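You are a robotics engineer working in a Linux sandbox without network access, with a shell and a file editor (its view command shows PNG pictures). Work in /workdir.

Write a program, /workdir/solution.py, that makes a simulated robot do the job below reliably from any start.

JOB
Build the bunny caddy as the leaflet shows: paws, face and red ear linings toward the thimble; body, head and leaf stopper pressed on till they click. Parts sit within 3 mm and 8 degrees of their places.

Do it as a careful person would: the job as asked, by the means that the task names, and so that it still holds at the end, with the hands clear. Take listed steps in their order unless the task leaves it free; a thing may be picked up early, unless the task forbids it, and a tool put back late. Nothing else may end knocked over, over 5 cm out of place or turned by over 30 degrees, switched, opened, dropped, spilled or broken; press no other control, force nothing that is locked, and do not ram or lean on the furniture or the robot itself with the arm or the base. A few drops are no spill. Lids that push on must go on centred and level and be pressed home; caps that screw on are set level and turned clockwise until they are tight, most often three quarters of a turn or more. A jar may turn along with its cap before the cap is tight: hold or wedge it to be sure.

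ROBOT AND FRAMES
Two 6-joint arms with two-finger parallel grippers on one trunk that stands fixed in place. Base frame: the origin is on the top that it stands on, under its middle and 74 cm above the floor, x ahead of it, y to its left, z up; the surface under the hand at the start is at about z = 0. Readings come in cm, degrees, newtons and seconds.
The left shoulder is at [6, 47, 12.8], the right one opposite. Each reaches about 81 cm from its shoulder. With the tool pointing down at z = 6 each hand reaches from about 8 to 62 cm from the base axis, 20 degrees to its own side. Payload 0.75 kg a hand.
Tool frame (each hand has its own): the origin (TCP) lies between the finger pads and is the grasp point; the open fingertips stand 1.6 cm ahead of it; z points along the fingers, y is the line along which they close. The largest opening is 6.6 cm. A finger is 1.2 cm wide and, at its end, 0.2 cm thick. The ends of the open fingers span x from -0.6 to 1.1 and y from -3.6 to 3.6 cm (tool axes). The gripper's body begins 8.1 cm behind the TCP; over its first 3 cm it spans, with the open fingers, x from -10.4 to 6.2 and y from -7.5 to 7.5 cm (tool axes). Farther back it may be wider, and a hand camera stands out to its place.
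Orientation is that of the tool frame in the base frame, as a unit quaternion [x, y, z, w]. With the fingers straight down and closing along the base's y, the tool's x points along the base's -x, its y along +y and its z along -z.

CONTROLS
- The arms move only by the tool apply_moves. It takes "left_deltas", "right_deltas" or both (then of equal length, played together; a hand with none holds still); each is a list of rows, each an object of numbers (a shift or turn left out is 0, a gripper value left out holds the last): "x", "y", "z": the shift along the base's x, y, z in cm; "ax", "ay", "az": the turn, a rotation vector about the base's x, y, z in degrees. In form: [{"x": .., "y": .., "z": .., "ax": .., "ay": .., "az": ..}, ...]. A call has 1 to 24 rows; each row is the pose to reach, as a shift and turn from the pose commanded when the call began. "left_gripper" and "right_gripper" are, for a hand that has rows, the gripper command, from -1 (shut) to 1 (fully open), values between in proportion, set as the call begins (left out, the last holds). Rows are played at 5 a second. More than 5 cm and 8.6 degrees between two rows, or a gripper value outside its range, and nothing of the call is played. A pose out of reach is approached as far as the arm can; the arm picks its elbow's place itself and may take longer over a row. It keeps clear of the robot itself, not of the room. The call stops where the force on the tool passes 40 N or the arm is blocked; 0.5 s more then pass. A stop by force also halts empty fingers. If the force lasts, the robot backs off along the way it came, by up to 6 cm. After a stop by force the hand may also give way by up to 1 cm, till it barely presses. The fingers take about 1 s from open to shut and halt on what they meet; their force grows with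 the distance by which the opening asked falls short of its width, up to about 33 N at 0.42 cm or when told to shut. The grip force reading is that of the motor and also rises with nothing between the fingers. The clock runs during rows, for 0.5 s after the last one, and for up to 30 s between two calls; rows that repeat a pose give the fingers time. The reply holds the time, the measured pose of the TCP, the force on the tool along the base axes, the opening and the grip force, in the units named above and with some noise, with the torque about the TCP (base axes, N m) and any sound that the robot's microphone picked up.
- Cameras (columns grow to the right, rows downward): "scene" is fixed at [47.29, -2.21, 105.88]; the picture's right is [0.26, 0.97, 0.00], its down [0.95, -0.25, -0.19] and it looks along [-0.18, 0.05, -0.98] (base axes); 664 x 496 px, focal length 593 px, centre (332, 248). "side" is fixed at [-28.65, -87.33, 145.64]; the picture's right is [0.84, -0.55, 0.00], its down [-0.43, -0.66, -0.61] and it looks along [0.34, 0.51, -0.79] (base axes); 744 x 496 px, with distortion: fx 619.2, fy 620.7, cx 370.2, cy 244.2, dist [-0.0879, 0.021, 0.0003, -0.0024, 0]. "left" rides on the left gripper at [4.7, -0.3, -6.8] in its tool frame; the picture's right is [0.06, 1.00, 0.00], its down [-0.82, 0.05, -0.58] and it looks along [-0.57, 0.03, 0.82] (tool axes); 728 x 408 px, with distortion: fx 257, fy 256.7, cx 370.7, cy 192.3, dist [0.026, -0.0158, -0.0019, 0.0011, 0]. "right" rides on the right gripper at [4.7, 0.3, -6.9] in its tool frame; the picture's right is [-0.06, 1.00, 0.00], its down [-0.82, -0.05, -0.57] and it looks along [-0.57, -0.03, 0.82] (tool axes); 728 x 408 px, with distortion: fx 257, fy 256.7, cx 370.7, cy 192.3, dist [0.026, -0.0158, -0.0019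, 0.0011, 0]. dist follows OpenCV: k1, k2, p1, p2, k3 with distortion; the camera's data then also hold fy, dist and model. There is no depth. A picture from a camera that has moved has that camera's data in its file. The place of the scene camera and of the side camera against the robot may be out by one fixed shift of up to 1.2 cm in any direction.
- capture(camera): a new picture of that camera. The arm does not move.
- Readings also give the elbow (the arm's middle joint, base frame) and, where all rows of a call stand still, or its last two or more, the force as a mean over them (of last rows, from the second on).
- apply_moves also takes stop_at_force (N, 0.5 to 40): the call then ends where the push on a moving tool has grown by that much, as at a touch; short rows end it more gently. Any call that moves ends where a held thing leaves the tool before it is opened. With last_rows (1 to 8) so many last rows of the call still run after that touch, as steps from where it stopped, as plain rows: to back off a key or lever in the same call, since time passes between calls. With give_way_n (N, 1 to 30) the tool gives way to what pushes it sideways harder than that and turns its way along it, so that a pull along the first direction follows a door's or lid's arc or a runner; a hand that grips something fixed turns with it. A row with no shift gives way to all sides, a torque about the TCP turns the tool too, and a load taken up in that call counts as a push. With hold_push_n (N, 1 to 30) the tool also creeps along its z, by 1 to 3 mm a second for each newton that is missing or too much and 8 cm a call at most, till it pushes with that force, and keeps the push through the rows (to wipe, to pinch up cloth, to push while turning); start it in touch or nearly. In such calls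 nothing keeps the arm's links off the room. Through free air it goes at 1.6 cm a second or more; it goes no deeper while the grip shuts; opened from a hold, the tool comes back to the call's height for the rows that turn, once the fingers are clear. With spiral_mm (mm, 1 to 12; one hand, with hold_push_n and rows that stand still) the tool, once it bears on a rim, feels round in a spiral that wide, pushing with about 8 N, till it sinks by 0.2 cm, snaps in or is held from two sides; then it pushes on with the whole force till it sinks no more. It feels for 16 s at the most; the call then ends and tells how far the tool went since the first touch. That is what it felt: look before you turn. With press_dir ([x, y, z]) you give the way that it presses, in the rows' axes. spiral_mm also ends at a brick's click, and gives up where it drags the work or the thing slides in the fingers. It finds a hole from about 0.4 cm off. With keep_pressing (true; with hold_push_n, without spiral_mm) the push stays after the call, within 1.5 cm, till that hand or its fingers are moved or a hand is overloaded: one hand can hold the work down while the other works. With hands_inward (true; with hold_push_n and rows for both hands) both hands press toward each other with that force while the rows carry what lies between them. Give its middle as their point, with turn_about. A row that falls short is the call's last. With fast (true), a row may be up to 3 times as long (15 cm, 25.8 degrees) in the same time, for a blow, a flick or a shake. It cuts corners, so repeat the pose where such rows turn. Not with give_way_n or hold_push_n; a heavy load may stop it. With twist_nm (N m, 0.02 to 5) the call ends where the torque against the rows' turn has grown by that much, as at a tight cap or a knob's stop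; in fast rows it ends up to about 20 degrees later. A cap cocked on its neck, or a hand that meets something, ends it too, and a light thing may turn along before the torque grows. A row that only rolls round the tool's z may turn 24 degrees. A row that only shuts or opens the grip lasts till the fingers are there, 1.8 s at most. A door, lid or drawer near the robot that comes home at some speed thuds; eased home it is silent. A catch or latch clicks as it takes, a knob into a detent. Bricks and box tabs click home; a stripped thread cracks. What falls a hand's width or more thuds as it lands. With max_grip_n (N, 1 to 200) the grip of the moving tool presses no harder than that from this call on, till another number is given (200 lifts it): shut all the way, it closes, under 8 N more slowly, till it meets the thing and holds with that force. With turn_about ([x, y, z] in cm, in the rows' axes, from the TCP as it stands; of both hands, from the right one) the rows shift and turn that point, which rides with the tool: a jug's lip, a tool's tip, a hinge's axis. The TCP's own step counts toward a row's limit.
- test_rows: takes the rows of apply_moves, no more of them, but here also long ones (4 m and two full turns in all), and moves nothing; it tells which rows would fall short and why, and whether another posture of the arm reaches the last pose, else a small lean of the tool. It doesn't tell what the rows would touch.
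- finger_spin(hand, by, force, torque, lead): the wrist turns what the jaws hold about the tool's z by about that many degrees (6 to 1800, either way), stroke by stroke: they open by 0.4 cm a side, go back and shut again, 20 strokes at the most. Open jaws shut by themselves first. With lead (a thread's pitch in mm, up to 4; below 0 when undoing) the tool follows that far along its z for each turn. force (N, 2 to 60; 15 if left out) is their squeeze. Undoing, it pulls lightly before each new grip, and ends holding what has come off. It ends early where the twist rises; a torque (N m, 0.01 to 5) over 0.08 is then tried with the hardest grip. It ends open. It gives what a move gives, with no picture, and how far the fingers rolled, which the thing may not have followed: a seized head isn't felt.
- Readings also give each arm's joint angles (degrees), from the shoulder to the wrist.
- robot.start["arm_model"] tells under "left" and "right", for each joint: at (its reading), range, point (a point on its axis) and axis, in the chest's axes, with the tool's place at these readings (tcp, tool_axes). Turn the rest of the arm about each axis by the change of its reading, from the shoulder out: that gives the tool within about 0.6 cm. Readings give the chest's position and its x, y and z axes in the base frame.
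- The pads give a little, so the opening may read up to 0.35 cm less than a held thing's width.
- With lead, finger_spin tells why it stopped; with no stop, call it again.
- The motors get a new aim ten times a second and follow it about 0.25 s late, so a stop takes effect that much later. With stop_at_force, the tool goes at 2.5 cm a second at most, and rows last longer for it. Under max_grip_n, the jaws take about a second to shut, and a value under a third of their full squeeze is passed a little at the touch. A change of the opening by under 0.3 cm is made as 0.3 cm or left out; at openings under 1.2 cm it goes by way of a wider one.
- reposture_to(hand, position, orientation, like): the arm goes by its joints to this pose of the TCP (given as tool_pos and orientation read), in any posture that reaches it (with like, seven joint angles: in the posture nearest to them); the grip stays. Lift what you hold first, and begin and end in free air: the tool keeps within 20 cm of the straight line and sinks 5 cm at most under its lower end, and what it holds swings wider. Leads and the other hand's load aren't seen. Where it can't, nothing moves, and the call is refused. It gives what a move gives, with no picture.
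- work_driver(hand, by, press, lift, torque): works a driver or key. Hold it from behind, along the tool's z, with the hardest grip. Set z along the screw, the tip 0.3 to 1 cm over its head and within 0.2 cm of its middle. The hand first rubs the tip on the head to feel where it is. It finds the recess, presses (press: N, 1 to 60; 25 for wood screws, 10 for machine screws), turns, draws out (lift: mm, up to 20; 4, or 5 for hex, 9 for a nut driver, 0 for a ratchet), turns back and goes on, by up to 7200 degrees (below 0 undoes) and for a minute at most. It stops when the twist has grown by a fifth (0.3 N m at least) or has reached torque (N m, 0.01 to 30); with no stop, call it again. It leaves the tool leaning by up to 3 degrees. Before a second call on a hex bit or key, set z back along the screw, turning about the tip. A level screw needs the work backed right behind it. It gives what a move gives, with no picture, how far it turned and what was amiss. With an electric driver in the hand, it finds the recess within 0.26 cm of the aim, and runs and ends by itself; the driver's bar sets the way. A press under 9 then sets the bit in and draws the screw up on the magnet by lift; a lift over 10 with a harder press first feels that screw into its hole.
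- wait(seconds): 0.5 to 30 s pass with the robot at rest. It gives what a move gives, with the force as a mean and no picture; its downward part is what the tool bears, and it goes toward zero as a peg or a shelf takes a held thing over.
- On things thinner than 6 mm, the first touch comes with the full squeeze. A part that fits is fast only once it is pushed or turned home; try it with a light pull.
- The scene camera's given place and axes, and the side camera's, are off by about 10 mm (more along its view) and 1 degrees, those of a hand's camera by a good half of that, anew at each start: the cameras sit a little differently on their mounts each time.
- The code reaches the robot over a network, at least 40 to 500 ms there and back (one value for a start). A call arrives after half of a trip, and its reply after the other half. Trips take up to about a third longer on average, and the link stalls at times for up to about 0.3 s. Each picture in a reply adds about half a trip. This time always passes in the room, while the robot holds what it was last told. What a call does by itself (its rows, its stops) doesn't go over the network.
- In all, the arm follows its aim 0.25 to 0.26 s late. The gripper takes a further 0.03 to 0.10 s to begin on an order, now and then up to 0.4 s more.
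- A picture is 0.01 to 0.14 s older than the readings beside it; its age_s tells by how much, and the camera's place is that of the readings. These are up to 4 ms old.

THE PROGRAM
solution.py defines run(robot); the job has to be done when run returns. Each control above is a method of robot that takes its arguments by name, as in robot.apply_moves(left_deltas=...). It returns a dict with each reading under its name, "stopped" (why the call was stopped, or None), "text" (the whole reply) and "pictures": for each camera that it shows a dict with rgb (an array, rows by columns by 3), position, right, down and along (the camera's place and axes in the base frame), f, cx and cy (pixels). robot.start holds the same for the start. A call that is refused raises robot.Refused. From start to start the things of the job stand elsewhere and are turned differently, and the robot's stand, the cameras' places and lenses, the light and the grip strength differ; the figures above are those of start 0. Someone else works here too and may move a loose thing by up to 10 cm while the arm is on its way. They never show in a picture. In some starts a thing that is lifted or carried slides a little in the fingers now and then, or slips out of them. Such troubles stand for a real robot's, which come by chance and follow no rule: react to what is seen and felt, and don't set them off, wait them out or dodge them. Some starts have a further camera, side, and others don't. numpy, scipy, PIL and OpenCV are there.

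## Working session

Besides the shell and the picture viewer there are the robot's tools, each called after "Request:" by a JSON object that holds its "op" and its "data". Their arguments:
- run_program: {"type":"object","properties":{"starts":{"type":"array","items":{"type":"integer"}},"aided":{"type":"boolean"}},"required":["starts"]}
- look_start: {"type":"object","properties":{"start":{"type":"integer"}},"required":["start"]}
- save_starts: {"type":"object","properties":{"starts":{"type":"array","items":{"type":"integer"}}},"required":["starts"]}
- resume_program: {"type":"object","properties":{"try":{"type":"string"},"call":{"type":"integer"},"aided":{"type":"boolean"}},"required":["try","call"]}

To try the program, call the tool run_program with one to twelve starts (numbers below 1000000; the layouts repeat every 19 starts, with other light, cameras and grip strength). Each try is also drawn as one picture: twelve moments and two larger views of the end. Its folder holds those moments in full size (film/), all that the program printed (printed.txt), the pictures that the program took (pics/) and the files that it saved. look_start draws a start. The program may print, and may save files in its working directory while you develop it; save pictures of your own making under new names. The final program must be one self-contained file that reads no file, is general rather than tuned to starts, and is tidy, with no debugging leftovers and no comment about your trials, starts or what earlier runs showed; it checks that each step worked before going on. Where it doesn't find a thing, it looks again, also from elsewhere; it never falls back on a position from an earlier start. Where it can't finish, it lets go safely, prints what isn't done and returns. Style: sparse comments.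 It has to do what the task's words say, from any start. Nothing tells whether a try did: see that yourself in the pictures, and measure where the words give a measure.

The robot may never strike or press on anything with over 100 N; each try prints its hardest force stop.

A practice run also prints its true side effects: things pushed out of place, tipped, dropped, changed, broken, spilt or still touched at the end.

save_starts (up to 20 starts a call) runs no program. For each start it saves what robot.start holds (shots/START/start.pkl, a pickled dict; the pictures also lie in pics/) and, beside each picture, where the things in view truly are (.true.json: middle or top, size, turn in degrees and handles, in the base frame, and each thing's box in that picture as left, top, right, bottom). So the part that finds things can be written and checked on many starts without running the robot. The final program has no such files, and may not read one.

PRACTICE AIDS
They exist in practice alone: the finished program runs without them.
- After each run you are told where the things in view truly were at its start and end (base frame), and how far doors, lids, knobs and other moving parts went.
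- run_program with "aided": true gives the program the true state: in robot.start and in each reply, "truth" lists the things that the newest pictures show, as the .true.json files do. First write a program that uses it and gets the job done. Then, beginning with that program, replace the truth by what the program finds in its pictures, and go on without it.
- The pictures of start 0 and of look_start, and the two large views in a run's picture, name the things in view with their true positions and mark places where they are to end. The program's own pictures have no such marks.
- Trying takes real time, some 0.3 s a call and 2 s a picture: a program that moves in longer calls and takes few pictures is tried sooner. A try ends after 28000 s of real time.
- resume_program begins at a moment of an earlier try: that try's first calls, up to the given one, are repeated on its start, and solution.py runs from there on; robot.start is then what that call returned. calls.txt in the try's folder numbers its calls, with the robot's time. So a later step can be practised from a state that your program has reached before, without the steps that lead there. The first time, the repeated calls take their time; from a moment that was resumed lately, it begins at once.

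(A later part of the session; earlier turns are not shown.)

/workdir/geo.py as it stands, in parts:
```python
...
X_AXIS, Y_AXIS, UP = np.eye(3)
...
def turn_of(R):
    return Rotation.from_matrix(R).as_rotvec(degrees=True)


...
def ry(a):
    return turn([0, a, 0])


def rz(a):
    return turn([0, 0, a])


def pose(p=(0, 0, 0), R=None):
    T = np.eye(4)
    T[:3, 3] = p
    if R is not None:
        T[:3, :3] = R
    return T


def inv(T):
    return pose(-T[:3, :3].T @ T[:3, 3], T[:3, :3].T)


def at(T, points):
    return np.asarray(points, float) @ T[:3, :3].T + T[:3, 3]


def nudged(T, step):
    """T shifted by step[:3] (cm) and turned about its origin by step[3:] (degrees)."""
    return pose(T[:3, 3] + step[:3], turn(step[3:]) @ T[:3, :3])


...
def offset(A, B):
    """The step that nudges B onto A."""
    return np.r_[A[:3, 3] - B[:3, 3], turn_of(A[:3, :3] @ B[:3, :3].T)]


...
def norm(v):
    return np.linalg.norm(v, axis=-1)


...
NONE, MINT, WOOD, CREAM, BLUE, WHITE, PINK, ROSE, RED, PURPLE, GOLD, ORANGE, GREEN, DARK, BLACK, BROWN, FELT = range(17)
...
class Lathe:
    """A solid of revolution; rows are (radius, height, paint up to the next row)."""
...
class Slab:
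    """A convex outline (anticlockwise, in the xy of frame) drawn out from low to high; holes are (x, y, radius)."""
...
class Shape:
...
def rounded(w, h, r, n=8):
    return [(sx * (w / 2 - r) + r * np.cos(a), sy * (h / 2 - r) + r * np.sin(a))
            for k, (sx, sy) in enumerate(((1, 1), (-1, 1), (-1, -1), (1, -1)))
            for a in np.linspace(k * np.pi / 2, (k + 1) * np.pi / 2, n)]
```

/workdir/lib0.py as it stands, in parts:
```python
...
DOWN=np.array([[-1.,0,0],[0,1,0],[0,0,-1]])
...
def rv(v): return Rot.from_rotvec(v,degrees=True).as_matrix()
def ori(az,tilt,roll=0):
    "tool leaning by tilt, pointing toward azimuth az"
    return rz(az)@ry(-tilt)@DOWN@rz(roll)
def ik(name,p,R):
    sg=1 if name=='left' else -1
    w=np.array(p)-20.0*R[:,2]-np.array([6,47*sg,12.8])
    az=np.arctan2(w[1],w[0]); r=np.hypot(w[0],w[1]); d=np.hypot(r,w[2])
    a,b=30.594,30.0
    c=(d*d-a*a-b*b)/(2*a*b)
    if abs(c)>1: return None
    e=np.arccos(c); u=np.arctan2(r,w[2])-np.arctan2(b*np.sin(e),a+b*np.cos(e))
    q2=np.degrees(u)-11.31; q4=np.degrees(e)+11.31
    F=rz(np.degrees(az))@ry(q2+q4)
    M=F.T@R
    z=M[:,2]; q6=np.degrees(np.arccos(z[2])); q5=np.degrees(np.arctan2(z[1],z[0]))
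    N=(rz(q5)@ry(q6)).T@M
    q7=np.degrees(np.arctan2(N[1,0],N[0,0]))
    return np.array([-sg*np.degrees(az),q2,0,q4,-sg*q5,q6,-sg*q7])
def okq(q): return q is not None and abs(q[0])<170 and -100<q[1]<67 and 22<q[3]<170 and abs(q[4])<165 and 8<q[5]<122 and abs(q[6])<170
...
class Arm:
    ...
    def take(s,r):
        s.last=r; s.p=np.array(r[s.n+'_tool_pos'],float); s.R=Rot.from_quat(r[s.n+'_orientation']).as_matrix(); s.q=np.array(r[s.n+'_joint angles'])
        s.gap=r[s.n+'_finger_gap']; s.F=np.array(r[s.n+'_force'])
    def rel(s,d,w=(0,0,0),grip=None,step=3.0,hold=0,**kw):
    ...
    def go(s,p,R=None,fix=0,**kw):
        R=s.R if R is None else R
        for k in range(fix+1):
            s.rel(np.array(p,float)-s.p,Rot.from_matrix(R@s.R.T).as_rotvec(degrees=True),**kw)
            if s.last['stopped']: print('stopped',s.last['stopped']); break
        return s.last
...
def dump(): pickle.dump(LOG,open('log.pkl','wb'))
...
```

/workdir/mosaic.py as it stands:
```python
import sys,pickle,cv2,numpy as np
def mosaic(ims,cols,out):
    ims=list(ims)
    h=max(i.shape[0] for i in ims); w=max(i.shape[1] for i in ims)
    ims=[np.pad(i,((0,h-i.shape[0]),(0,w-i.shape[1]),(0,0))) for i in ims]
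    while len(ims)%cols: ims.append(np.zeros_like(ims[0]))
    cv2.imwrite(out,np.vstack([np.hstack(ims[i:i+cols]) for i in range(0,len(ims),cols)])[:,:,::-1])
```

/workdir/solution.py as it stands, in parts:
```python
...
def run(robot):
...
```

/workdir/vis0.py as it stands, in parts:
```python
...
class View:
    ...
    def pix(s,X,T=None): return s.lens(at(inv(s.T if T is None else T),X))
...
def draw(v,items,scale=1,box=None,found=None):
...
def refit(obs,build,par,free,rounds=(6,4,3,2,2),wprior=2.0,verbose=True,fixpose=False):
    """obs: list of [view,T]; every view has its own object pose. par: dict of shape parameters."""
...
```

Request:
{"op": "run_program", "data": {"starts": [9,2], "aided": true}}

```text
start 9: the program ran to its end; ended at 128 s after 148 calls; force stops 0; side effects: none; picture: runs/005_start9/film.png
truly, at the start (base frame, cm): caddy base middle [27.7, 4.7, 3.7], turned -89.0 degrees; bunny collar middle [26.2, 32.4, 1.3], turned -88.0 degrees; wooden ear middle [34.6, 35.7, 4.4], turned -88.0 degrees; wooden ear middle [34.8, 28.8, 4.4], turned -88.0 degrees; pincushion middle [29.5, -18.7, 2.8], turned 45.0 degrees; wooden spool middle [42.8, -26.4, 1.6], turned -99.0 degrees; thimble middle [13.7, 2.8, 1.1], turned 50.0 degrees; carrot needle tube middle [2.7, -14.2, 3.2], turned 38.0 degrees; bunny body middle [10.6, 32.0, 2.0], turned 167.0 degrees; bunny head middle [49.1, 33.2, 2.4], turned -86.0 degrees; leaf stopper middle [19.8, -41.8, 0.8], turned -86.0 degrees; bunny parts board middle [27.7, 32.0, 1.1], turned -88.0 degrees; caddy notions parts board middle [28.6, -24.4, 1.2], turned -90.0 degrees; leaflet middle [55.3, 4.9, 13.3], turned -84.0 degrees
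truly, at the end (base frame, cm): caddy base middle [27.7, 4.7, 3.7], turned -89.0 degrees; bunny collar middle [26.2, 32.4, 1.3], turned -88.0 degrees; wooden ear middle [34.6, 35.7, 4.4], turned -88.0 degrees; wooden ear middle [34.8, 28.8, 4.4], turned -88.0 degrees; pincushion middle [29.5, -18.7, 2.8], turned 45.0 degrees; wooden spool middle [42.8, -26.4, 1.6], turned -99.0 degrees; thimble middle [13.7, 2.8, 1.1], turned 50.0 degrees; carrot needle tube middle [2.7, -14.2, 3.2], turned 38.0 degrees; bunny body middle [10.6, 32.0, 2.0], turned 167.0 degrees; bunny head middle [49.1, 33.2, 2.4], turned -86.0 degrees; leaf stopper middle [19.8, -41.8, 0.8], turned -86.0 degrees; leaflet middle [55.3, 4.9, 13.3], turned -84.0 degrees; bunny parts board middle [27.7, 32.0, 1.1], turned -88.0 degrees; caddy notions parts board middle [28.6, -24.4, 1.2], turned -90.0 degrees
3  1.05  0.61] q [ 55.2  35.    0.   65.3  18.5  82.9 -19.3] [10.1 15.5 -0.3]
right err [ 0.14  0.2  -0.32] [-0.42  0.71  0.82] q [ 72.3  19.3   0.   68.2 -12.   76.4  -9.5] [ 0.4  2.1 -4.7]
right err [-0.17 -0.36  2.04] [ 1.83 -2.09 -1.  ] q [66.4 31.9  0.  58.7  5.7 79.  -6.7] [ -7.1 -15.9  -5.3]
right err [ 0.03  0.24 -1.9 ] [-1.87  0.7   0.15] q [57.1 32.   0.  67.  21.1 79.2 14.3] [10.4 15.8  1.4]
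right err [0.02 0.   0.78] [-0.41 -0.85 -0.68] q [41.9 11.6  0.  97.2 35.7 66.7 24. ] [10.1  7.6  1.1]
right err [0.12 0.08 0.3 ] [0.05 0.68 0.3 ] q [ 66.   -5.3   0.  107.6   3.6  49.5  32.4] [ 5.1 10.   2.9]
right err [-0.12  0.02  0.15] [-1.41 -1.53 -0.57] q [ 50.7  -5.6   0.  120.1  50.3  43.   42.8] [6.6 8.8 0.7]
right err [ 0.02 -0.33  0.56] [ 1.13  1.39 -0.36] q [67.1 31.6  0.  57.3  1.3 90.8 42.7] [ -6.4 -15.6  -5.6]
right err [-0.11  0.23 -0.89] [-1.96  0.21  0.22] q [ 59.9   3.9   0.  115.3  17.   32.6  48.7] [ 5.2 10.4 -0.6]
right err [-0.06 -0.08  0.5 ] [ 0.82 -1.31 -0.39] q [53.5  2.6  0.  98.3 18.  71.6 61.2] [-3.9 -4.4 -5.4]
right err [ 0.23 -0.16  0.31] [ 0.23  0.2  -0.51] q [55.9 21.7  0.  68.9 22.9 83.5 62.6] [ -7.5 -12.4  -4.8]
right err [-0.06  0.21 -1.42] [-1.7   1.38  0.46] q [61.5 20.5  0.  81.   3.5 63.3 74.4] [ 8.4 13.2  1.2]
right err [-0.3  -0.33  1.25] [ 0.57 -1.7  -0.34] q [58.  21.3  0.  74.3 15.6 58.7 80.6] [ -7.4 -10.5  -2.5]
right err [0.42 0.35 0.3 ] [ 0.96  0.11 -0.09] q [ 71.4  46.3   0.   16.9  -5.1 113.5  86.5] [ -2.9 -10.9  -4. ]
right err [-0.25 -0.08 -1.13] [-2.14  0.42  0.14] q [ 51.1  14.5   0.  101.3  42.5  59.6  94.9] [ 8.1 10.2 -1.3]
right err [ 0.08 -0.27  1.15] [ 1.41  0.23 -0.59] q [51.3 29.2  0.  72.1 27.7 69.8 93.9] [ -9.1 -11.1  -2. ]
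right err [ 0.02  0.16 -0.09] [0.33 0.24 0.94] q [56.9 32.2  0.  66.5 14.5 71.3 97.8] [ -7.6 -14.3  -2.8]
right err [ 0.11  0.07 -1.84] [-2.05  0.59  0.2 ] q [ 68.2  32.4   0.   68.7  -1.5  69.1 101.3] [ 7.5 17.3  0.2]
right err [-0.05  0.28  0.31] [-1.45 -0.78 -1.12] q [ 53.2  13.1   0.   97.2  33.4  38.9 109.6] [ 7.9 10.6  0. ]
right err [0.18 0.1  0.64] [1.16 1.03 0.83] q [ 68.2   0.2   0.  107.4  -1.5  38.  110.4] [ 4.9 10.6 -0.5]
right err [-0.35 -0.32  0.88] [ 0.58 -1.39  0.12] q [ 57.4  34.    0.   49.7  10.7  99.6 118.2] [ -9.4 -14.5  -6.1]
right err [ 0.12 -0.32  0.01] [-0.69  0.62  0.1 ] q [ 69.6  37.6   0.   46.8   3.6  89.  133.3] [ -6.2 -17.6  -4.8]
right err [-0.08  0.34 -0.23] [ 0.18 -1.   -0.3 ] q [ 56.1  48.4   0.   24.5  14.6  98.  134.5] [-11.  -16.9  -6.6]

start 2: the program ran to its end; ended at 119 s after 148 calls; force stops 0; side effects: none; picture: runs/005_start2/film.png
truly, at the start (base frame, cm): caddy base middle [31.7, 0.5, 3.7], turned -102.0 degrees; bunny collar middle [33.3, 30.8, 1.3], turned -89.0 degrees; wooden ear middle [41.7, 33.9, 4.4], turned -89.0 degrees; wooden ear middle [41.8, 26.9, 4.4], turned -89.0 degrees; pincushion middle [43.3, -16.1, 2.8], turned -8.0 degrees; wooden spool middle [33.4, -42.7, 2.1], turned 134.0 degrees; thimble middle [47.9, -1.1, 1.1], turned -61.0 degrees; carrot needle tube middle [13.4, -7.7, 3.2], turned 70.0 degrees; bunny body middle [36.5, 17.9, 2.8], turned -9.0 degrees; bunny head middle [38.3, 41.2, 3.2], turned -2.0 degrees; leaf stopper middle [41.9, -35.0, 1.6], turned -93.0 degrees; caddy notions parts board middle [33.6, -26.5, 1.2], turned -90.0 degrees; bunny parts board middle [34.8, 30.3, 1.1], turned -89.0 degrees; leaflet middle [61.3, 4.0, 13.3], turned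 -91.0 degrees; doll quilt middle [34.1, -53.2, 1.9], its own corners [[31.7, -57.5, 0.1], [25.2, -52.1, 0.1], [47.2, -53.3, 0.1], [42.4, -64.7, 0.1]], 26% lying open
truly, at the end (base frame, cm): caddy base middle [31.7, 0.5, 3.7], turned -102.0 degrees; bunny collar middle [33.3, 30.8, 1.3], turned -89.0 degrees; wooden ear middle [41.7, 33.9, 4.4], turned -89.0 degrees; wooden ear middle [41.8, 26.9, 4.4], turned -89.0 degrees; pincushion middle [43.3, -16.1, 2.8], turned -8.0 degrees; wooden spool middle [33.4, -42.7, 2.1], turned 134.0 degrees; thimble middle [47.9, -1.1, 1.1], turned -61.0 degrees; carrot needle tube middle [13.4, -7.7, 3.2], turned 70.0 degrees; bunny body middle [36.5, 17.9, 2.8], turned -9.0 degrees; bunny head middle [38.3, 41.2, 3.2], turned -2.0 degrees; leaf stopper middle [41.9, -35.0, 1.6], turned -93.0 degrees; leaflet middle [61.3, 4.0, 13.3], turned -91.0 degrees; bunny parts board middle [34.8, 30.3, 1.1], turned -89.0 degrees; caddy notions parts board middle [33.6, -26.5, 1.2], turned -90.0 degrees
 -0.33] q [59.6 29.9  0.  65.2  7.9 77.5 -8.9] [ -8.9 -14.9  -3.9]
right err [ 0.43  0.74 -1.6 ] [-1.38  0.81  0.29] q [ 67.1  17.    0.   74.1 -12.7  74.1  -8.1] [ 6.6 14.2  4.5]
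right err [0.09 0.11 0.53] [ 0.09 -0.91 -0.15] q [ 73.6   8.2   0.   87.7 -11.   72.7   2.5] [ 4.6 13.1  2.8]
right err [-0.83 -0.72  0.84] [ 1.3  -0.38  0.59] q [ 70.1  25.3   0.   67.4 -11.6  89.8   6.2] [ -5.8 -14.5  -5.2]
right err [0.28 0.36 0.41] [-0.92 -0.63 -0.32] q [51.1 26.   0.  72.4 20.6 78.  14.1] [2.7 3.  4.5]
right err [ 0.14  0.16 -1.42] [-0.76  1.36 -0.25] q [ 34.6  11.4   0.  102.2  37.6  65.8  20. ] [11.9  7.2 -0.1]
right err [ 0.18 -0.15  0.49] [0.6  0.44 0.72] q [ 59.9  -9.8   0.  112.2   4.1  48.8  31.3] [6.4 9.1 4.1]
right err [-0.2  -0.27  0.77] [ 0.31 -0.93  0.5 ] q [62.6 26.2  0.  65.9 -1.1 87.3 43.1] [ -7.  -15.9  -6.3]
right err [-0.36  0.43 -0.7 ] [-1.52  0.76 -0.07] q [ 54.2   0.3   0.  119.7  18.1  32.   48.1] [ 6.7  9.4 -0.3]
right err [ 0.06 -0.27  0.02] [ 0.45 -1.12 -0.44] q [ 46.6  -0.9   0.  103.5  18.3  70.7  59.6] [-3.9 -3.7 -4.6]
right err [ 0.35 -0.15  0.38] [ 0.43 -0.16 -0.58] q [49.7 17.4  0.  75.4 22.9 81.5 61.3] [ -9.7 -10.9  -4.9]
right err [-0.26  0.05  0.05] [-0.07  0.77  0.24] q [75.7 31.5  0.  59.6 -8.9 86.5 64.1] [ -4.9 -17.5  -4.7]
right err [ 0.06  0.14 -1.37] [-1.87  0.24  0.52] q [56.  16.3  0.  87.4  2.1 60.8 74.6] [ 9.  12.6  0.1]
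right err [-0.34 -0.17  1.18] [ 0.28 -0.96 -0.62] q [51.9 17.7  0.  79.9 16.5 57.4 79.8] [-8.6 -9.9 -3.2]
right err [0.58 0.54 0.07] [ 1.01  0.   -0.27] q [ 65.9  34.7   0.   39.   -4.8 103.   87.8] [ -8.6 -19.4  -9. ]
right err [-0.17 -0.33 -0.76] [-2.25  0.4   0.24] q [ 44.3  10.6   0.  106.2  42.6  59.5  93.2] [ 9.4  9.4 -0.4]
right err [-0.22 -0.18  0.9 ] [ 1.58  0.33 -0.77] q [45.2 25.   0.  79.7 28.7 67.  91.9] [ -9.9 -11.   -2.7]
right err [ 0.13  0.01 -0.03] [0.21 0.36 1.01] q [50.7 27.8  0.  73.7 14.9 68.9 96.3] [ -9.5 -12.   -3. ]
right err [ 0.34  0.57 -0.83] [-1.15  0.53 -0.09] q [ 68.9  -1.2   0.  110.7  -4.9  35.6 100.9] [ 3.8 10.5  0.9]
right err [-0.47 -0.59  0.8 ] [ 0.83 -1.98  0.01] q [ 64.   14.7   0.   86.6  10.4  58.5 106.5] [ -6.1 -12.1  -3.4]
right err [ 0.29  0.36 -0.7 ] [-1.13  1.4  -0.29] q [ 64.5  -3.9   0.  110.4   5.7  43.4 108.8] [ 5.9 10.1  1.3]
right err [-0.18 -0.01  0.82] [ 1.   -0.36  0.47] q [ 63.9  -4.2   0.  112.4  -4.7  37.1 113.6] [1.9 5.2 4.1]
right err [-0.06 -0.24 -0.39] [-0.66 -0.8  -0.02] q [ 49.7  38.    0.   44.1  14.2  90.2 131.3] [-14.  -16.3  -7.9]
```

```bash
cd /workdir; cat > shapes0.py <<'EOF'
from geo import *
BP=dict(H=2.0,rc=2.6,bx=0,by=1.9,br=0.55,bh=1.6,tx=1.25,ty=-4.1,tr=0.58,th=1.6,sx=7.4,sy=2.2,sr=0.38,sh=5.3,cx=7.2,cy=-3.65,cr=0.82,px=-7.1,py=-1.2,pr=2.3,pd=0.5,W=21.6,Dp=13.2)
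def base(p):
    H=p['H']
    def peg(k): r=p[k+'r']; h=H+p[k+'h']; return Lathe([(r,H,WOOD),(r,h,WOOD),(0,h,WOOD)],(p[k+'x'],p[k+'y']),gap=0.15)
    return Shape(Slab(rounded(p['W'],p['Dp'],p['rc']),0,H,MINT,holes=[(p['cx'],p['cy'],p['cr']),(p['px'],p['py'],p['pr'])]),peg('b'),peg('t'),peg('s'),
      Lathe([(p['cr'],H,DARK),(p['cr'],0.2,DARK),(0,0.2,DARK)],(p['cx'],p['cy']),gap=0.15),
      Lathe([(p['pr'],H,MINT),(p['pr'],H-p['pd'],MINT),(0,H-p['pd'],MINT)],(p['px'],p['py'])))
EOF
cat > m1.py <<'EOF'
from vis0 import *
from shapes0 import *
from mosaic import mosaic
obs=[];meta=[]
for run in('005_start9','005_start2'):
    L=pickle.load(open(f'runs/{run}/log.pkl','rb'))
    for l in L:
        t=[t for t in l['truth'] if t['name']=='caddy base'][0]
        v=View(l['pic']); T=pose([*t['centre'][:2],0],rz(t['yaw']))
        # coarse: turn the camera so that the mint mask overlaps best
        a=v.img; m=((a[...,1]-a[...,0])>0.12)&((a[...,1]-a[...,2])>0.0)&((a[...,1]-a[...,2])<0.22)&(a[...,1]>4.4)
        black=a.mean(2)<np.log(62)
        S=cv2.GaussianBlur(np.where(black,0,np.where(m,1.,-1.)).astype('f4'),(0,0),2)
        rin=np.array(rounded(20.8,12.4,2.4)); rout=np.array(rounded(23.5,15.5,3))
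        dens=lambda r:np.vstack([r+(np.roll(r,-1,0)-r)*s for s in np.linspace(0,1,6,endpoint=False)])
        g=np.stack(np.meshgrid(np.linspace(-10,10,21),np.linspace(-6,6,13)),-1).reshape(-1,2)
        P=np.r_[dens(rin),g,dens(rout)]; sg=np.r_[np.ones(len(P)-len(dens(rout))),-np.ones(len(dens(rout)))]; P=at(T,np.c_[P,np.full(len(P),2)])
        def sc(w):
            uv=v.pix(P,nudged(v.T,np.r_[0,0,0,w])).astype('f4'); return (cv2.remap(S,uv[None,:,0],uv[None,:,1],cv2.INTER_LINEAR)[0]*sg).sum()
        ws=np.stack(np.meshgrid(*[np.arange(-7,7.1,1.4)]*3),-1).reshape(-1,3)
        w=ws[np.argmax([sc(w) for w in ws])]
        T=v.T@inv(nudged(v.T,np.r_[0,0,0,w]))@T
        obs.append([v,T]); meta.append((run,l['cam'],l['read'],t))
refit(obs,base,BP,[],rounds=(12,10,8,6),verbose=False)
p=refit(obs,base,BP,[k for k in BP if k not in('W','Dp')],rounds=(6,4,3,2,2))
pickle.dump((p,[(m,v.T,T) for m,(v,T) in zip(meta,obs)]),open('m1.pkl','wb'))
mosaic([draw(v,[(base(p),T)]) for v,T in obs[3::37]],2,'view/a.png')
EOF
time python3 m1.py
```

```text
res [0.13 0.11 0.13 0.12 0.13 0.13 0.14 0.13 0.12 0.16 0.13 0.16 0.14 0.14 0.15 0.15 0.13 0.16 0.18 0.19 0.22 0.22 0.24 0.2  0.18 0.27 0.23 0.15 0.29 0.19 0.19 0.16 0.18 0.12 0.17 0.11 0.23 0.14 0.63
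 0.12 0.11 0.13 0.17 0.16 0.17 0.13 0.16 0.14 0.14 0.17 0.14 0.11 0.13 0.15 0.16 0.16 0.13 0.2  0.16 0.12 0.13 0.14 0.14 0.12 0.14 0.18 0.16 0.14 0.13 0.09 0.15 0.13 0.13 0.12 0.12 0.12 0.12 0.13
 0.12 0.12 0.11 0.12 0.12 0.11 0.13 0.13 0.13 0.12 0.13 0.14 0.16 0.13 0.15 0.13 0.16 0.1  0.12 0.11 0.12 0.15 0.11 0.15 0.11 0.15 0.12 0.11 0.12 0.16 0.18 0.13 0.12 0.13 0.1  0.17 0.13 0.14 0.14
 0.16 0.15 0.16 0.17 0.15 0.13 0.16 0.15 0.14 0.16 0.17 0.17 0.2  0.15 0.16 0.18 0.11 0.64 0.13 0.15 0.19 0.15 0.14 0.14 0.13 0.13 0.16]
H=1.841(0.003), rc=2.573(0.002), bx=-0.011(0.001), by=1.802(0.001), br=0.584(0.001), bh=1.691(0.002), tx=1.195(0.001), ty=-4.201(0.001), tr=0.584(0.000), th=1.486(0.002), sx=7.400(0.001), sy=2.199(0.001), sr=0.382(0.000), sh=4.902(0.003), cx=7.193(0.001), cy=-3.609(0.001), cr=0.828(0.001), px=-7.193(0.001), py=-1.197(0.001), pr=2.264(0.001), pd=0.636(0.002)
real	0m28.275s
user	0m27.826s
sys	0m0.715s
```

View /workdir/view/a.png

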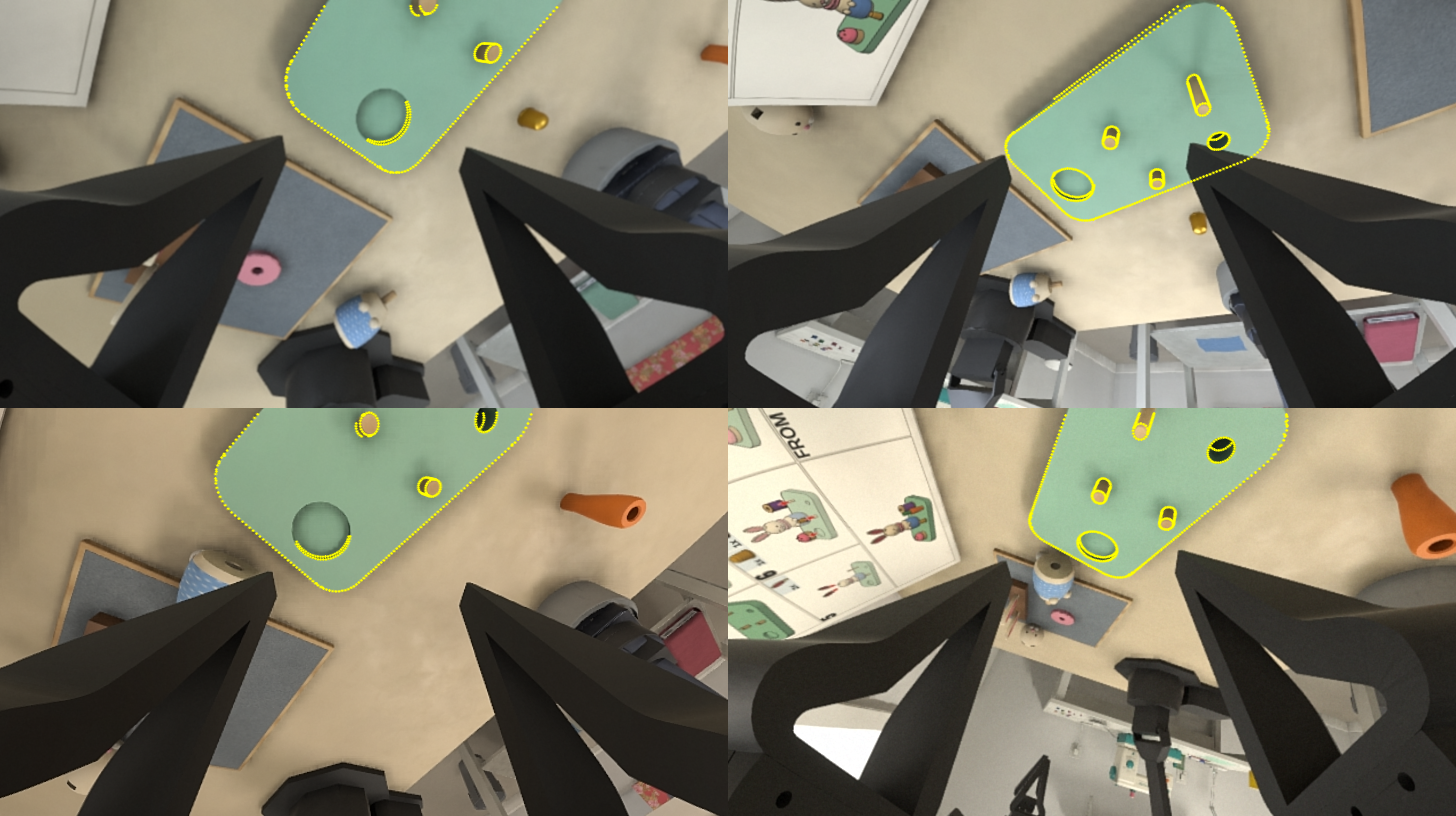

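```bash
cd /workdir; cat > m2.py <<'EOF'
from vis0 import *
p,D=pickle.load(open('m1.pkl','rb'))
def chain(name,q):
    sg=1 if name=='left' else -1
    R1=rz(-sg*q[0]); o=np.array([6,47*sg,12.8]); R2=R1@ry(q[1]); e=o+R2@[6,0,30.]; R3=R2@ry(q[3]); w=e+R3@[0,0,30.]
    R4=R3@rz(-sg*q[4]); R5=R4@ry(q[5]); R6=R5@rz(-sg*q[6])
    return pose(w+R6[:,2]*20,R6),[(o,UP),(o,R1[:,1]),(e,R1[:,1]),(w,R3[:,2]),(w,R4[:,1]),(w,R5[:,2])]
if __name__=='__main__':
  for run in('005_start9','005_start2'):
    for cam in('left','right'):
        rows=[]
        for (r,c,read,t),VT,T in D:
            if r!=run or c!=cam: continue
            Tb=pose([*t['centre'][:2],0],rz(t['yaw'])); C=Tb@inv(T)@VT
            q=np.array(read[c+'_joint angles']); Tt=pose(read[c+'_tool_pos'],Rotation.from_quat(read[c+'_orientation']).as_matrix())
            M=inv(Tt)@VT; True_t=C@inv(M); e=offset(True_t,Tt)
            rows.append(np.r_[q[[0,1,3,4,5,6]],e,Tt[:3,:3].T@e[:3],Tt[:3,:3].T@e[3:],offset(chain(c,q)[0],Tt)[:3],M[:3,3]])
        rows=np.array(rows); print(run,cam)
        np.set_printoptions(precision=2)
        if run[-1]=='9' and cam=='left': print(rows[::2,:18])
        print('mean',rows.mean(0)[6:]);print('std ',rows.std(0)[6:])
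EOF
python3 m2.py
```

```text
005_start9 left
[[ 50.     8.8   93.2   10.8   73.   174.8    0.27   0.47  -0.36   0.59   1.51  -1.4   -0.24  -0.56   0.24  -0.95  -1.61   1.04]
 [ 50.     8.7   93.4   10.9   72.8  175.4    0.22   0.5   -0.35   0.55   1.33  -1.37  -0.29  -0.53   0.23  -0.83  -1.47   1.05]
 [ 49.4    8.6   93.6   11.8   72.5  175.2    0.25   0.48  -0.36   0.39   1.38  -1.45  -0.25  -0.55   0.23  -0.96  -1.42   1.1 ]
 [ 49.1    8.4   94.2   12.2   72.2  175.3    0.23   0.48  -0.35   0.52   1.4   -1.39  -0.25  -0.54   0.22  -0.87  -1.53   1.02]
 [ 48.7    8.3   94.4   12.7   71.9  175.3    0.21   0.48  -0.35   0.48   1.25  -1.37  -0.26  -0.52   0.22  -0.78  -1.42   1.03]
 [ 48.3    8.2   94.6   13.1   71.9  175.4    0.18   0.5   -0.35   0.33   1.24  -1.37  -0.29  -0.52   0.21  -0.85  -1.32   1.03]
 [ 47.9    8.2   94.6   13.5   71.9  175.4    0.18   0.52  -0.38   0.23   1.32  -1.28  -0.3   -0.55   0.24  -0.96  -1.29   0.93]
 [ 47.5    8.1   94.6   13.8   71.8  175.3    0.19   0.54  -0.38   0.15   1.26  -1.22  -0.31  -0.57   0.22  -0.95  -1.18   0.88]
 [ 47.2    8.1   95.    14.2   71.7  175.3    0.19   0.51  -0.37   0.19   1.29  -1.28  -0.28  -0.55   0.22  -0.94  -1.27   0.91]
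 [ 46.7    8.    95.3   14.6   71.5  175.3    0.17   0.52  -0.36   0.16   1.29  -1.28  -0.3   -0.55   0.21  -0.95  -1.25   0.91]
 [ 38.6    0.5  114.1   42.6   55.8  -13.2    0.12   0.22  -0.11  -1.07   0.75  -1.54   0.01   0.27  -0.06   1.53   0.93   0.92]
 [ 27.5  -11.3  124.1   48.9   56.8   15.5    0.21   0.14  -0.15  -1.3    0.06  -1.44  -0.25   0.15   0.     1.     1.3    1.04]
 [ 69.1   30.7   50.2   -2.    99.2   21.4    0.01   0.41  -0.4    0.63   1.41  -1.58   0.3    0.27   0.4    0.63   1.36   1.62]
 [ 57.9   -4.7  117.    23.3   41.1   62.1    0.19   0.42  -0.4    0.09   0.35  -1.43  -0.36   0.48   0.12  -0.38   0.99   1.02]
 [ 35.    14.5   96.4   41.    65.9   82.2    0.28   0.3   -0.25  -0.86   0.66  -1.26  -0.47  -0.11  -0.03  -0.92   1.12   0.82]
 [ 70.    15.8   84.6   -6.7   75.8   87.5    0.13   0.49  -0.35   0.69   0.89  -1.23  -0.22   0.45   0.35  -0.76   0.74   1.29]
 [ 70.2   -6.5  106.2   -1.4   54.8  106.3    0.22   0.54  -0.5    0.77   0.11  -1.31  -0.53   0.48   0.28  -0.82   0.21   1.27]
 [ 74.5   -1.4  104.3   -7.7   67.4  121.6    0.22   0.55  -0.46   0.93   0.34  -1.13  -0.53   0.33   0.42  -0.87  -0.16   1.21]]
mean [ 0.19  0.46 -0.34  0.22  1.06 -1.36 -0.27 -0.17  0.21 -0.55 -0.42  1.09  0.03 -0.04 -0.04  4.73 -0.35 -6.79]
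std  [0.05 0.09 0.09 0.57 0.4  0.11 0.18 0.44 0.13 0.72 1.14 0.22 0.03 0.02 0.03 0.09 0.06 0.03]
005_start9 right
mean [ 0.14 -0.45 -0.31  0.67  2.32  0.84  0.16 -0.05  0.18 -1.28  1.09 -0.42  0.02  0.04 -0.04  4.7   0.31 -6.8 ]
std  [0.16 0.21 0.21 1.22 0.82 0.75 0.46 0.34 0.2  1.62 1.72 0.82 0.03 0.02 0.04 0.09 0.08 0.04]
005_start2 left
mean [ 0.23 -0.17 -1.05  0.25  2.    1.16  0.36 -0.11  1.06 -0.98 -0.15 -1.56  0.02 -0.05 -0.04  4.67 -0.23 -6.82]
std  [0.39 0.31 0.15 0.25 0.33 0.24 0.18 0.38 0.12 0.85 1.2  0.18 0.03 0.02 0.04 0.1  0.05 0.03]
005_start2 right
mean [-0.18  0.35  0.14  0.1  -2.71  3.46  0.17  0.41 -0.06  0.4  -0.72 -4.    0.02  0.04 -0.04  4.73  0.25 -6.88]
std  [0.64 0.39 0.51 0.61 1.68 1.17 0.62 0.45 0.45 1.68 1.75 1.13 0.02 0.03 0.03 0.1  0.08 0.04]
```

```bash
cd /workdir; cat > m3.py <<'EOF'
from vis0 import *
from m2 import chain,D
from lib0 import ik
np.set_printoptions(precision=2)
def mount(c):
    sg=1 if c=='left' else -1
    return pose([4.7,-0.3*sg,-6.82],None)
Ms={}
for cam in('left','right'):
    l=[]
    for i in range(19):
        d=pickle.load(open(f'shots/{i}/start.pkl','rb')); v=View(d['pictures'][cam]); l.append(inv(pose(d[cam+'_tool_pos'],Rotation.from_quat(d[cam+'_orientation']).as_matrix()))@v.T)
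    for (r,c,read,t),VT,T in D:
        if c==cam: l.append(inv(pose(read[c+'_tool_pos'],Rotation.from_quat(read[c+'_orientation']).as_matrix()))@VT)
    l=np.array(l); Ms[cam]=pose(l[19:,:3,3].mean(0),Rotation.from_matrix(l[:19,:3,:3]).mean().as_matrix())
    if __name__=='__main__': print(cam,l[:19,:3,3].mean(0),l[:19,:3,3].std(0),np.round(turn_of(Ms[cam][:3,:3]),3),np.array([turn_of(a[:3,:3]@Ms[cam][:3,:3].T) for a in l[:19]]).std(0),np.array([turn_of(a[:3,:3]@Ms[cam][:3,:3].T) for a in l[19:]]).std(0))
def feats(cam,Tt):
    q=ik(cam,Tt[:3,3],Tt[:3,:3]); T,J=chain(cam,q); C=Tt@Ms[cam]; c=C[:3,3]
    col=[np.r_[np.cross(a,c-o)*np.pi/180,a] for o,a in J]
    e,w=J[2][0],J[3][0]; masses=[(0.8,(J[0][0]+e)/2,2),(0.6,(e+w)/2,4),(0.9,w+Tt[:3,2]*9,6)]
    tau=np.array([sum(m*np.cross(x-o,-UP)@a*0.098 for m,x,n in masses if j<n) for j,(o,a) in enumerate(J)])
    R=Tt[:3,:3]; mnt=[np.r_[R[:,k],0,0,0] for k in range(3)]+[np.r_[0,0,0,R[:,k]] for k in range(3)]
    return q,np.array(col),tau,np.array(mnt),C
if __name__=='__main__':
  for run in('005_start9','005_start2'):
    for cam in('left','right'):
      for model in('off','off+flex','off+flex+sign','off+flex+geo'):
        A=[];b=[];Q=[]
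        for (r,c,read,t),VT,T in D:
            if r!=run or c!=cam: continue
            Tb=pose([*t['centre'][:2],0],rz(t['yaw'])); C=Tb@inv(T)@VT
            q,col,tau,mnt,_=feats(cam,VT@inv(Ms[cam])); c0=VT[:3,3]
            cols=list(col)+list(mnt)+[np.r_[np.cross(UP,c0-Tb[:3,3])*np.pi/180,UP]]; pr=[3]*6+[.5]*3+[.6]*3+[.3]
            if 'flex' in model: cols+=[col[j]*tau[j] for j in(1,2,3,4)]; pr+=[2]*4
            if 'sign' in model: cols+=[col[j]*np.tanh(tau[j]/.1) for j in(3,4)]; pr+=[2]*2
            if 'geo' in model: cols+=[np.r_[a,0,0,0] for a in np.eye(3)]+[np.r_[np.cross(a,c0-chain(cam,q)[1][0][0])*np.pi/180,a] for a in np.eye(3)[:2]]; pr+=[1]*5
            A.append(np.array(cols).T); b.append(offset(C,VT)); Q.append(q)
        A=np.array(A); b=np.array(b); W=np.array([10,10,10,4,4,4.]); w=np.ones(len(A))
        for it in range(4):
            AA=(A*W[None,:,None]*w[:,None,None]).reshape(-1,A.shape[2]); x=np.linalg.solve(AA.T@AA+np.diag(1/np.array(pr)**2),AA.T@(b*W*w[:,None]).ravel())
            r=b-A@x; w=1/np.sqrt(1+(norm(r*W)/4)**2)
        print(run,cam,model,'rms',np.sqrt((r[w>.5]**2).mean(0)),(w<.5).sum(),'x',x)
EOF
python3 m3.py
```

```text
left [ 4.72 -0.31 -6.79] [0.07 0.07 0.05] [-28.11 -26.43  83.65] [0.07 0.07 0.05] [0.11 0.09 0.11]
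right [ 4.66  0.29 -6.84] [0.07 0.07 0.02] [-26.88 -28.52  90.24] [0.05 0.06 0.04] [0.13 0.14 0.15]
005_start9 left off rms [0.06 0.05 0.04 0.15 0.2  0.22] 0 x [ 0.94  0.14  0.58 -1.17  0.57  1.63  0.04 -0.08 -0.01  0.35 -0.22  0.07 -0.83]
005_start9 left off+flex rms [0.07 0.05 0.04 0.14 0.18 0.23] 0 x [ 0.93  0.29  0.54 -1.11  0.53  1.64  0.04 -0.08 -0.05  0.34 -0.21  0.07 -0.82 -0.02  0.02 -0.4  -0.39]
005_start9 left off+flex+sign rms [0.07 0.05 0.04 0.15 0.16 0.2 ] 0 x [ 0.93  0.29  0.23 -1.1   0.59  1.65  0.05 -0.1  -0.07  0.45 -0.18  0.08 -0.82 -0.02  0.11  0.96 -0.02 -0.39 -0.11]
005_start9 left off+flex+geo rms [0.05 0.04 0.03 0.11 0.13 0.15] 0 x [ 0.06  1.01 -0.97 -0.89  0.96  1.39  0.03 -0.06 -0.09  0.38 -0.21  0.06 -0.04  0.03  0.35  0.59 -0.12  0.55  0.23 -0.33 -1.15 -0.46]Traceback (most recent call last):
  File "/workdir/m3.py", line 32, in <module>
    q,col,tau,mnt,_=feats(cam,VT@inv(Ms[cam])); c0=VT[:3,3]
                    ~~~~~^^^^^^^^^^^^^^^^^^^^^
  File "/workdir/m3.py", line 18, in feats
    q=ik(cam,Tt[:3,3],Tt[:3,:3]); T,J=chain(cam,q); C=Tt@Ms[cam]; c=C[:3,3]
                                      ~~~~~^^^^^^^
  File "/workdir/m2.py", line 5, in chain
    R1=rz(-sg*q[0]); o=np.array([6,47*sg,12.8]); R2=R1@ry(q[1]); e=o+R2@[6,0,30.]; R3=R2@ry(q[3]); w=e+R3@[0,0,30.]
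              ~^^^
TypeError: 'NoneType' object is not subscriptable
```

```bash
cd /workdir; sed -i 's/    if abs(c)>1: return None/    if abs(c)>1.02: return None\n    c=np.clip(c,-1,1)/' lib0.py; python3 m3.py | tail -12
```

```text
005_start9 right off rms [0.08 0.07 0.05 0.15 0.11 0.18] 1 x [-1.44 -0.3   0.69  2.79  0.66 -2.24  0.08 -0.04  0.29 -0.59  0.51 -0.08  0.28]
005_start9 right off+flex rms [0.08 0.07 0.05 0.15 0.13 0.15] 1 x [-1.45 -0.59  0.61  2.86  0.67 -2.21  0.07 -0.04  0.33 -0.59  0.54 -0.08  0.3   0.03  0.02  0.62  0.25]
005_start9 right off+flex+sign rms [0.08 0.07 0.05 0.14 0.13 0.16] 1 x [-1.45 -0.58  0.64  2.88  0.67 -2.22  0.07 -0.04  0.33 -0.59  0.53 -0.08  0.3   0.03  0.01  0.42  0.21  0.06  0.02]
005_start9 right off+flex+geo rms [0.03 0.04 0.03 0.11 0.11 0.08] 1 x [-1.17  0.05 -0.24  2.59  1.22 -2.13  0.09 -0.04 -0.04 -0.59  0.5  -0.08  0.    0.02  0.01  0.28  0.06  0.1  -0.12 -0.57  0.32  0.07]
005_start2 left off rms [0.07 0.05 0.09 0.12 0.13 0.15] 0 x [ 1.09  0.47 -0.42 -1.43  1.16 -0.63  0.63 -0.01  1.03 -0.07 -0.25 -0.03 -0.49]
005_start2 left off+flex rms [0.07 0.06 0.05 0.13 0.14 0.15] 0 x [ 1.1   1.34  1.13 -1.46  1.18 -0.54  0.63 -0.02  1.04 -0.06 -0.26 -0.02 -0.42 -0.13 -0.44  0.1   0.34]
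005_start2 left off+flex+sign rms [0.07 0.07 0.05 0.12 0.13 0.12] 0 x [ 1.11  1.32  0.96 -1.43  1.17 -0.54  0.64 -0.03  1.05 -0.01 -0.22 -0.02 -0.42 -0.13 -0.4   1.19 -0.33 -0.3   0.18]
005_start2 left off+flex+geo rms [0.05 0.04 0.03 0.1  0.12 0.09] 0 x [ 0.61 -0.08 -0.61 -1.03  1.46 -0.7   0.62 -0.02  0.8  -0.08 -0.27 -0.03 -0.02 -0.02  0.16  0.11 -0.22  0.41 -0.17 -0.57 -0.25  0.35]
005_start2 right off rms [0.05 0.06 0.06 0.11 0.07 0.18] 2 x [ 1.3   0.13  0.07 -2.32 -1.47 -1.98  0.46  0.14 -0.36 -0.54 -0.35 -0.09 -0.09]
005_start2 right off+flex rms [0.05 0.06 0.05 0.12 0.1  0.16] 2 x [ 1.29  0.24 -0.11 -2.28 -1.45 -1.99  0.46  0.14 -0.35 -0.54 -0.34 -0.09 -0.1  -0.02  0.04  0.44 -0.08]
005_start2 right off+flex+sign rms [0.05 0.06 0.05 0.12 0.1  0.16] 2 x [ 1.29  0.24 -0.15 -2.28 -1.44 -1.99  0.47  0.14 -0.35 -0.54 -0.34 -0.09 -0.1  -0.02  0.06  0.69 -0.02 -0.06 -0.03]
005_start2 right off+flex+geo rms [0.02 0.03 0.03 0.07 0.06 0.05] 2 x [ 1.08 -0.11 -0.35 -2.65 -0.92 -2.02  0.48  0.15 -0.63 -0.53 -0.36 -0.09 -0.02  0.01  0.03  0.3  -0.09 -0.2   0.3  -0.62  0.31  0.26]
```

```bash
cd /workdir
cat lib0.py > solution.py; cat >> solution.py <<'EOF'
def run(robot):
    a=Arm(robot,'left'); b=Arm(robot,'right'); out=[]
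    cp,cR=a.p.copy(),a.R.copy()
    def rec(tag): out.append(dict(tag=tag,cp=cp.copy(),cR=cR.copy(),r={k:v for k,v in a.last.items() if k not in('pictures','truth')}))
    def mv(d,w=(0,0,0),tag='',**k):
        nonlocal cp,cR
        a.rel(d,w,**k); cp=cp+d; cR=rv(w)@cR; rec(tag)
    def wait(s): a.take(robot.wait(seconds=s)); rec('wait')
    rec('start'); wait(2)
    b.go([28,-40,24],DOWN)
    for P,R in (([30,5,14],ori(-60,30)),([28,30,12],ori(-30,0))):
        mv(np.array(P)-cp,Rot.from_matrix(R@cR.T).as_rotvec(degrees=True),'big'); wait(0.5); wait(1); wait(4)
        for ax in np.eye(3)[[2,0,1]]:
            for s in (1,-1):
                for k in range(7): mv(ax*s*0.3,tag='step')
                wait(2)
    rng=np.random.default_rng(0); P0,R0=cp.copy(),cR.copy()
    for k in range(70):
        while True:
            P=np.array([rng.uniform(15,42),rng.uniform(-5,45),rng.uniform(13,24)]); R=ori(np.degrees(np.arctan2(P[1]-47,P[0]-6))+rng.uniform(-50,50),rng.uniform(0,35))
            q=ik('left',P,R)
            if okq(q) and q[5]>30 and q[3]>35: break
        if k%3==0: mv(P-cp,Rot.from_matrix(R@cR.T).as_rotvec(degrees=True),'big',step=4)
        else: mv(rng.normal(size=3)*1.0,rng.normal(size=3)*3,'rand')
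    pickle.dump(out,open('log.pkl','wb'))
EOF
```

```text
(no output)
```

Request:
{"op": "run_program", "data": {"starts": [9]}}

```text
start 9: the program ran to its end; ended at 220 s after 176 calls; force stops 0; side effects: none; picture: runs/006_start9/film.png
truly, at the start (base frame, cm): caddy base middle [27.7, 4.7, 3.7], turned -89.0 degrees; bunny collar middle [26.2, 32.4, 1.3], turned -88.0 degrees; wooden ear middle [34.6, 35.7, 4.4], turned -88.0 degrees; wooden ear middle [34.8, 28.8, 4.4], turned -88.0 degrees; pincushion middle [29.5, -18.7, 2.8], turned 45.0 degrees; wooden spool middle [42.8, -26.4, 1.6], turned -99.0 degrees; thimble middle [13.7, 2.8, 1.1], turned 50.0 degrees; carrot needle tube middle [2.7, -14.2, 3.2], turned 38.0 degrees; bunny body middle [10.6, 32.0, 2.0], turned 167.0 degrees; bunny head middle [49.1, 33.2, 2.4], turned -86.0 degrees; leaf stopper middle [19.8, -41.8, 0.8], turned -86.0 degrees; bunny parts board middle [27.7, 32.0, 1.1], turned -88.0 degrees; caddy notions parts board middle [28.6, -24.4, 1.2], turned -90.0 degrees; leaflet middle [55.3, 4.9, 13.3], turned -84.0 degrees
truly, at the end (base frame, cm): caddy base middle [27.7, 4.7, 3.7], turned -89.0 degrees; bunny collar middle [26.2, 32.4, 1.3], turned -88.0 degrees; wooden ear middle [34.6, 35.7, 4.4], turned -88.0 degrees; wooden ear middle [34.8, 28.8, 4.4], turned -88.0 degrees; pincushion middle [29.5, -18.7, 2.8], turned 45.0 degrees; wooden spool middle [42.8, -26.4, 1.6], turned -99.0 degrees; thimble middle [13.7, 2.8, 1.1], turned 50.0 degrees; carrot needle tube middle [2.7, -14.2, 3.2], turned 38.0 degrees; bunny body middle [10.6, 32.0, 2.0], turned 167.0 degrees; bunny head middle [49.1, 33.2, 2.4], turned -86.0 degrees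; leaf stopper middle [19.8, -41.8, 0.8], turned -86.0 degrees; leaflet middle [55.3, 4.9, 13.3], turned -84.0 degrees; doll quilt middle [29.1, -53.2, 1.9], its own corners [[26.7, -57.5, 0.1], [20.2, -52.1, 0.1], [42.3, -53.2, 0.1], [37.5, -64.7, 0.1]], 26% lying open; caddy notions parts board middle [28.6, -24.4, 1.2], turned -90.0 degrees; bunny parts board middle [27.7, 32.0, 1.1], turned -88.0 degrees
```

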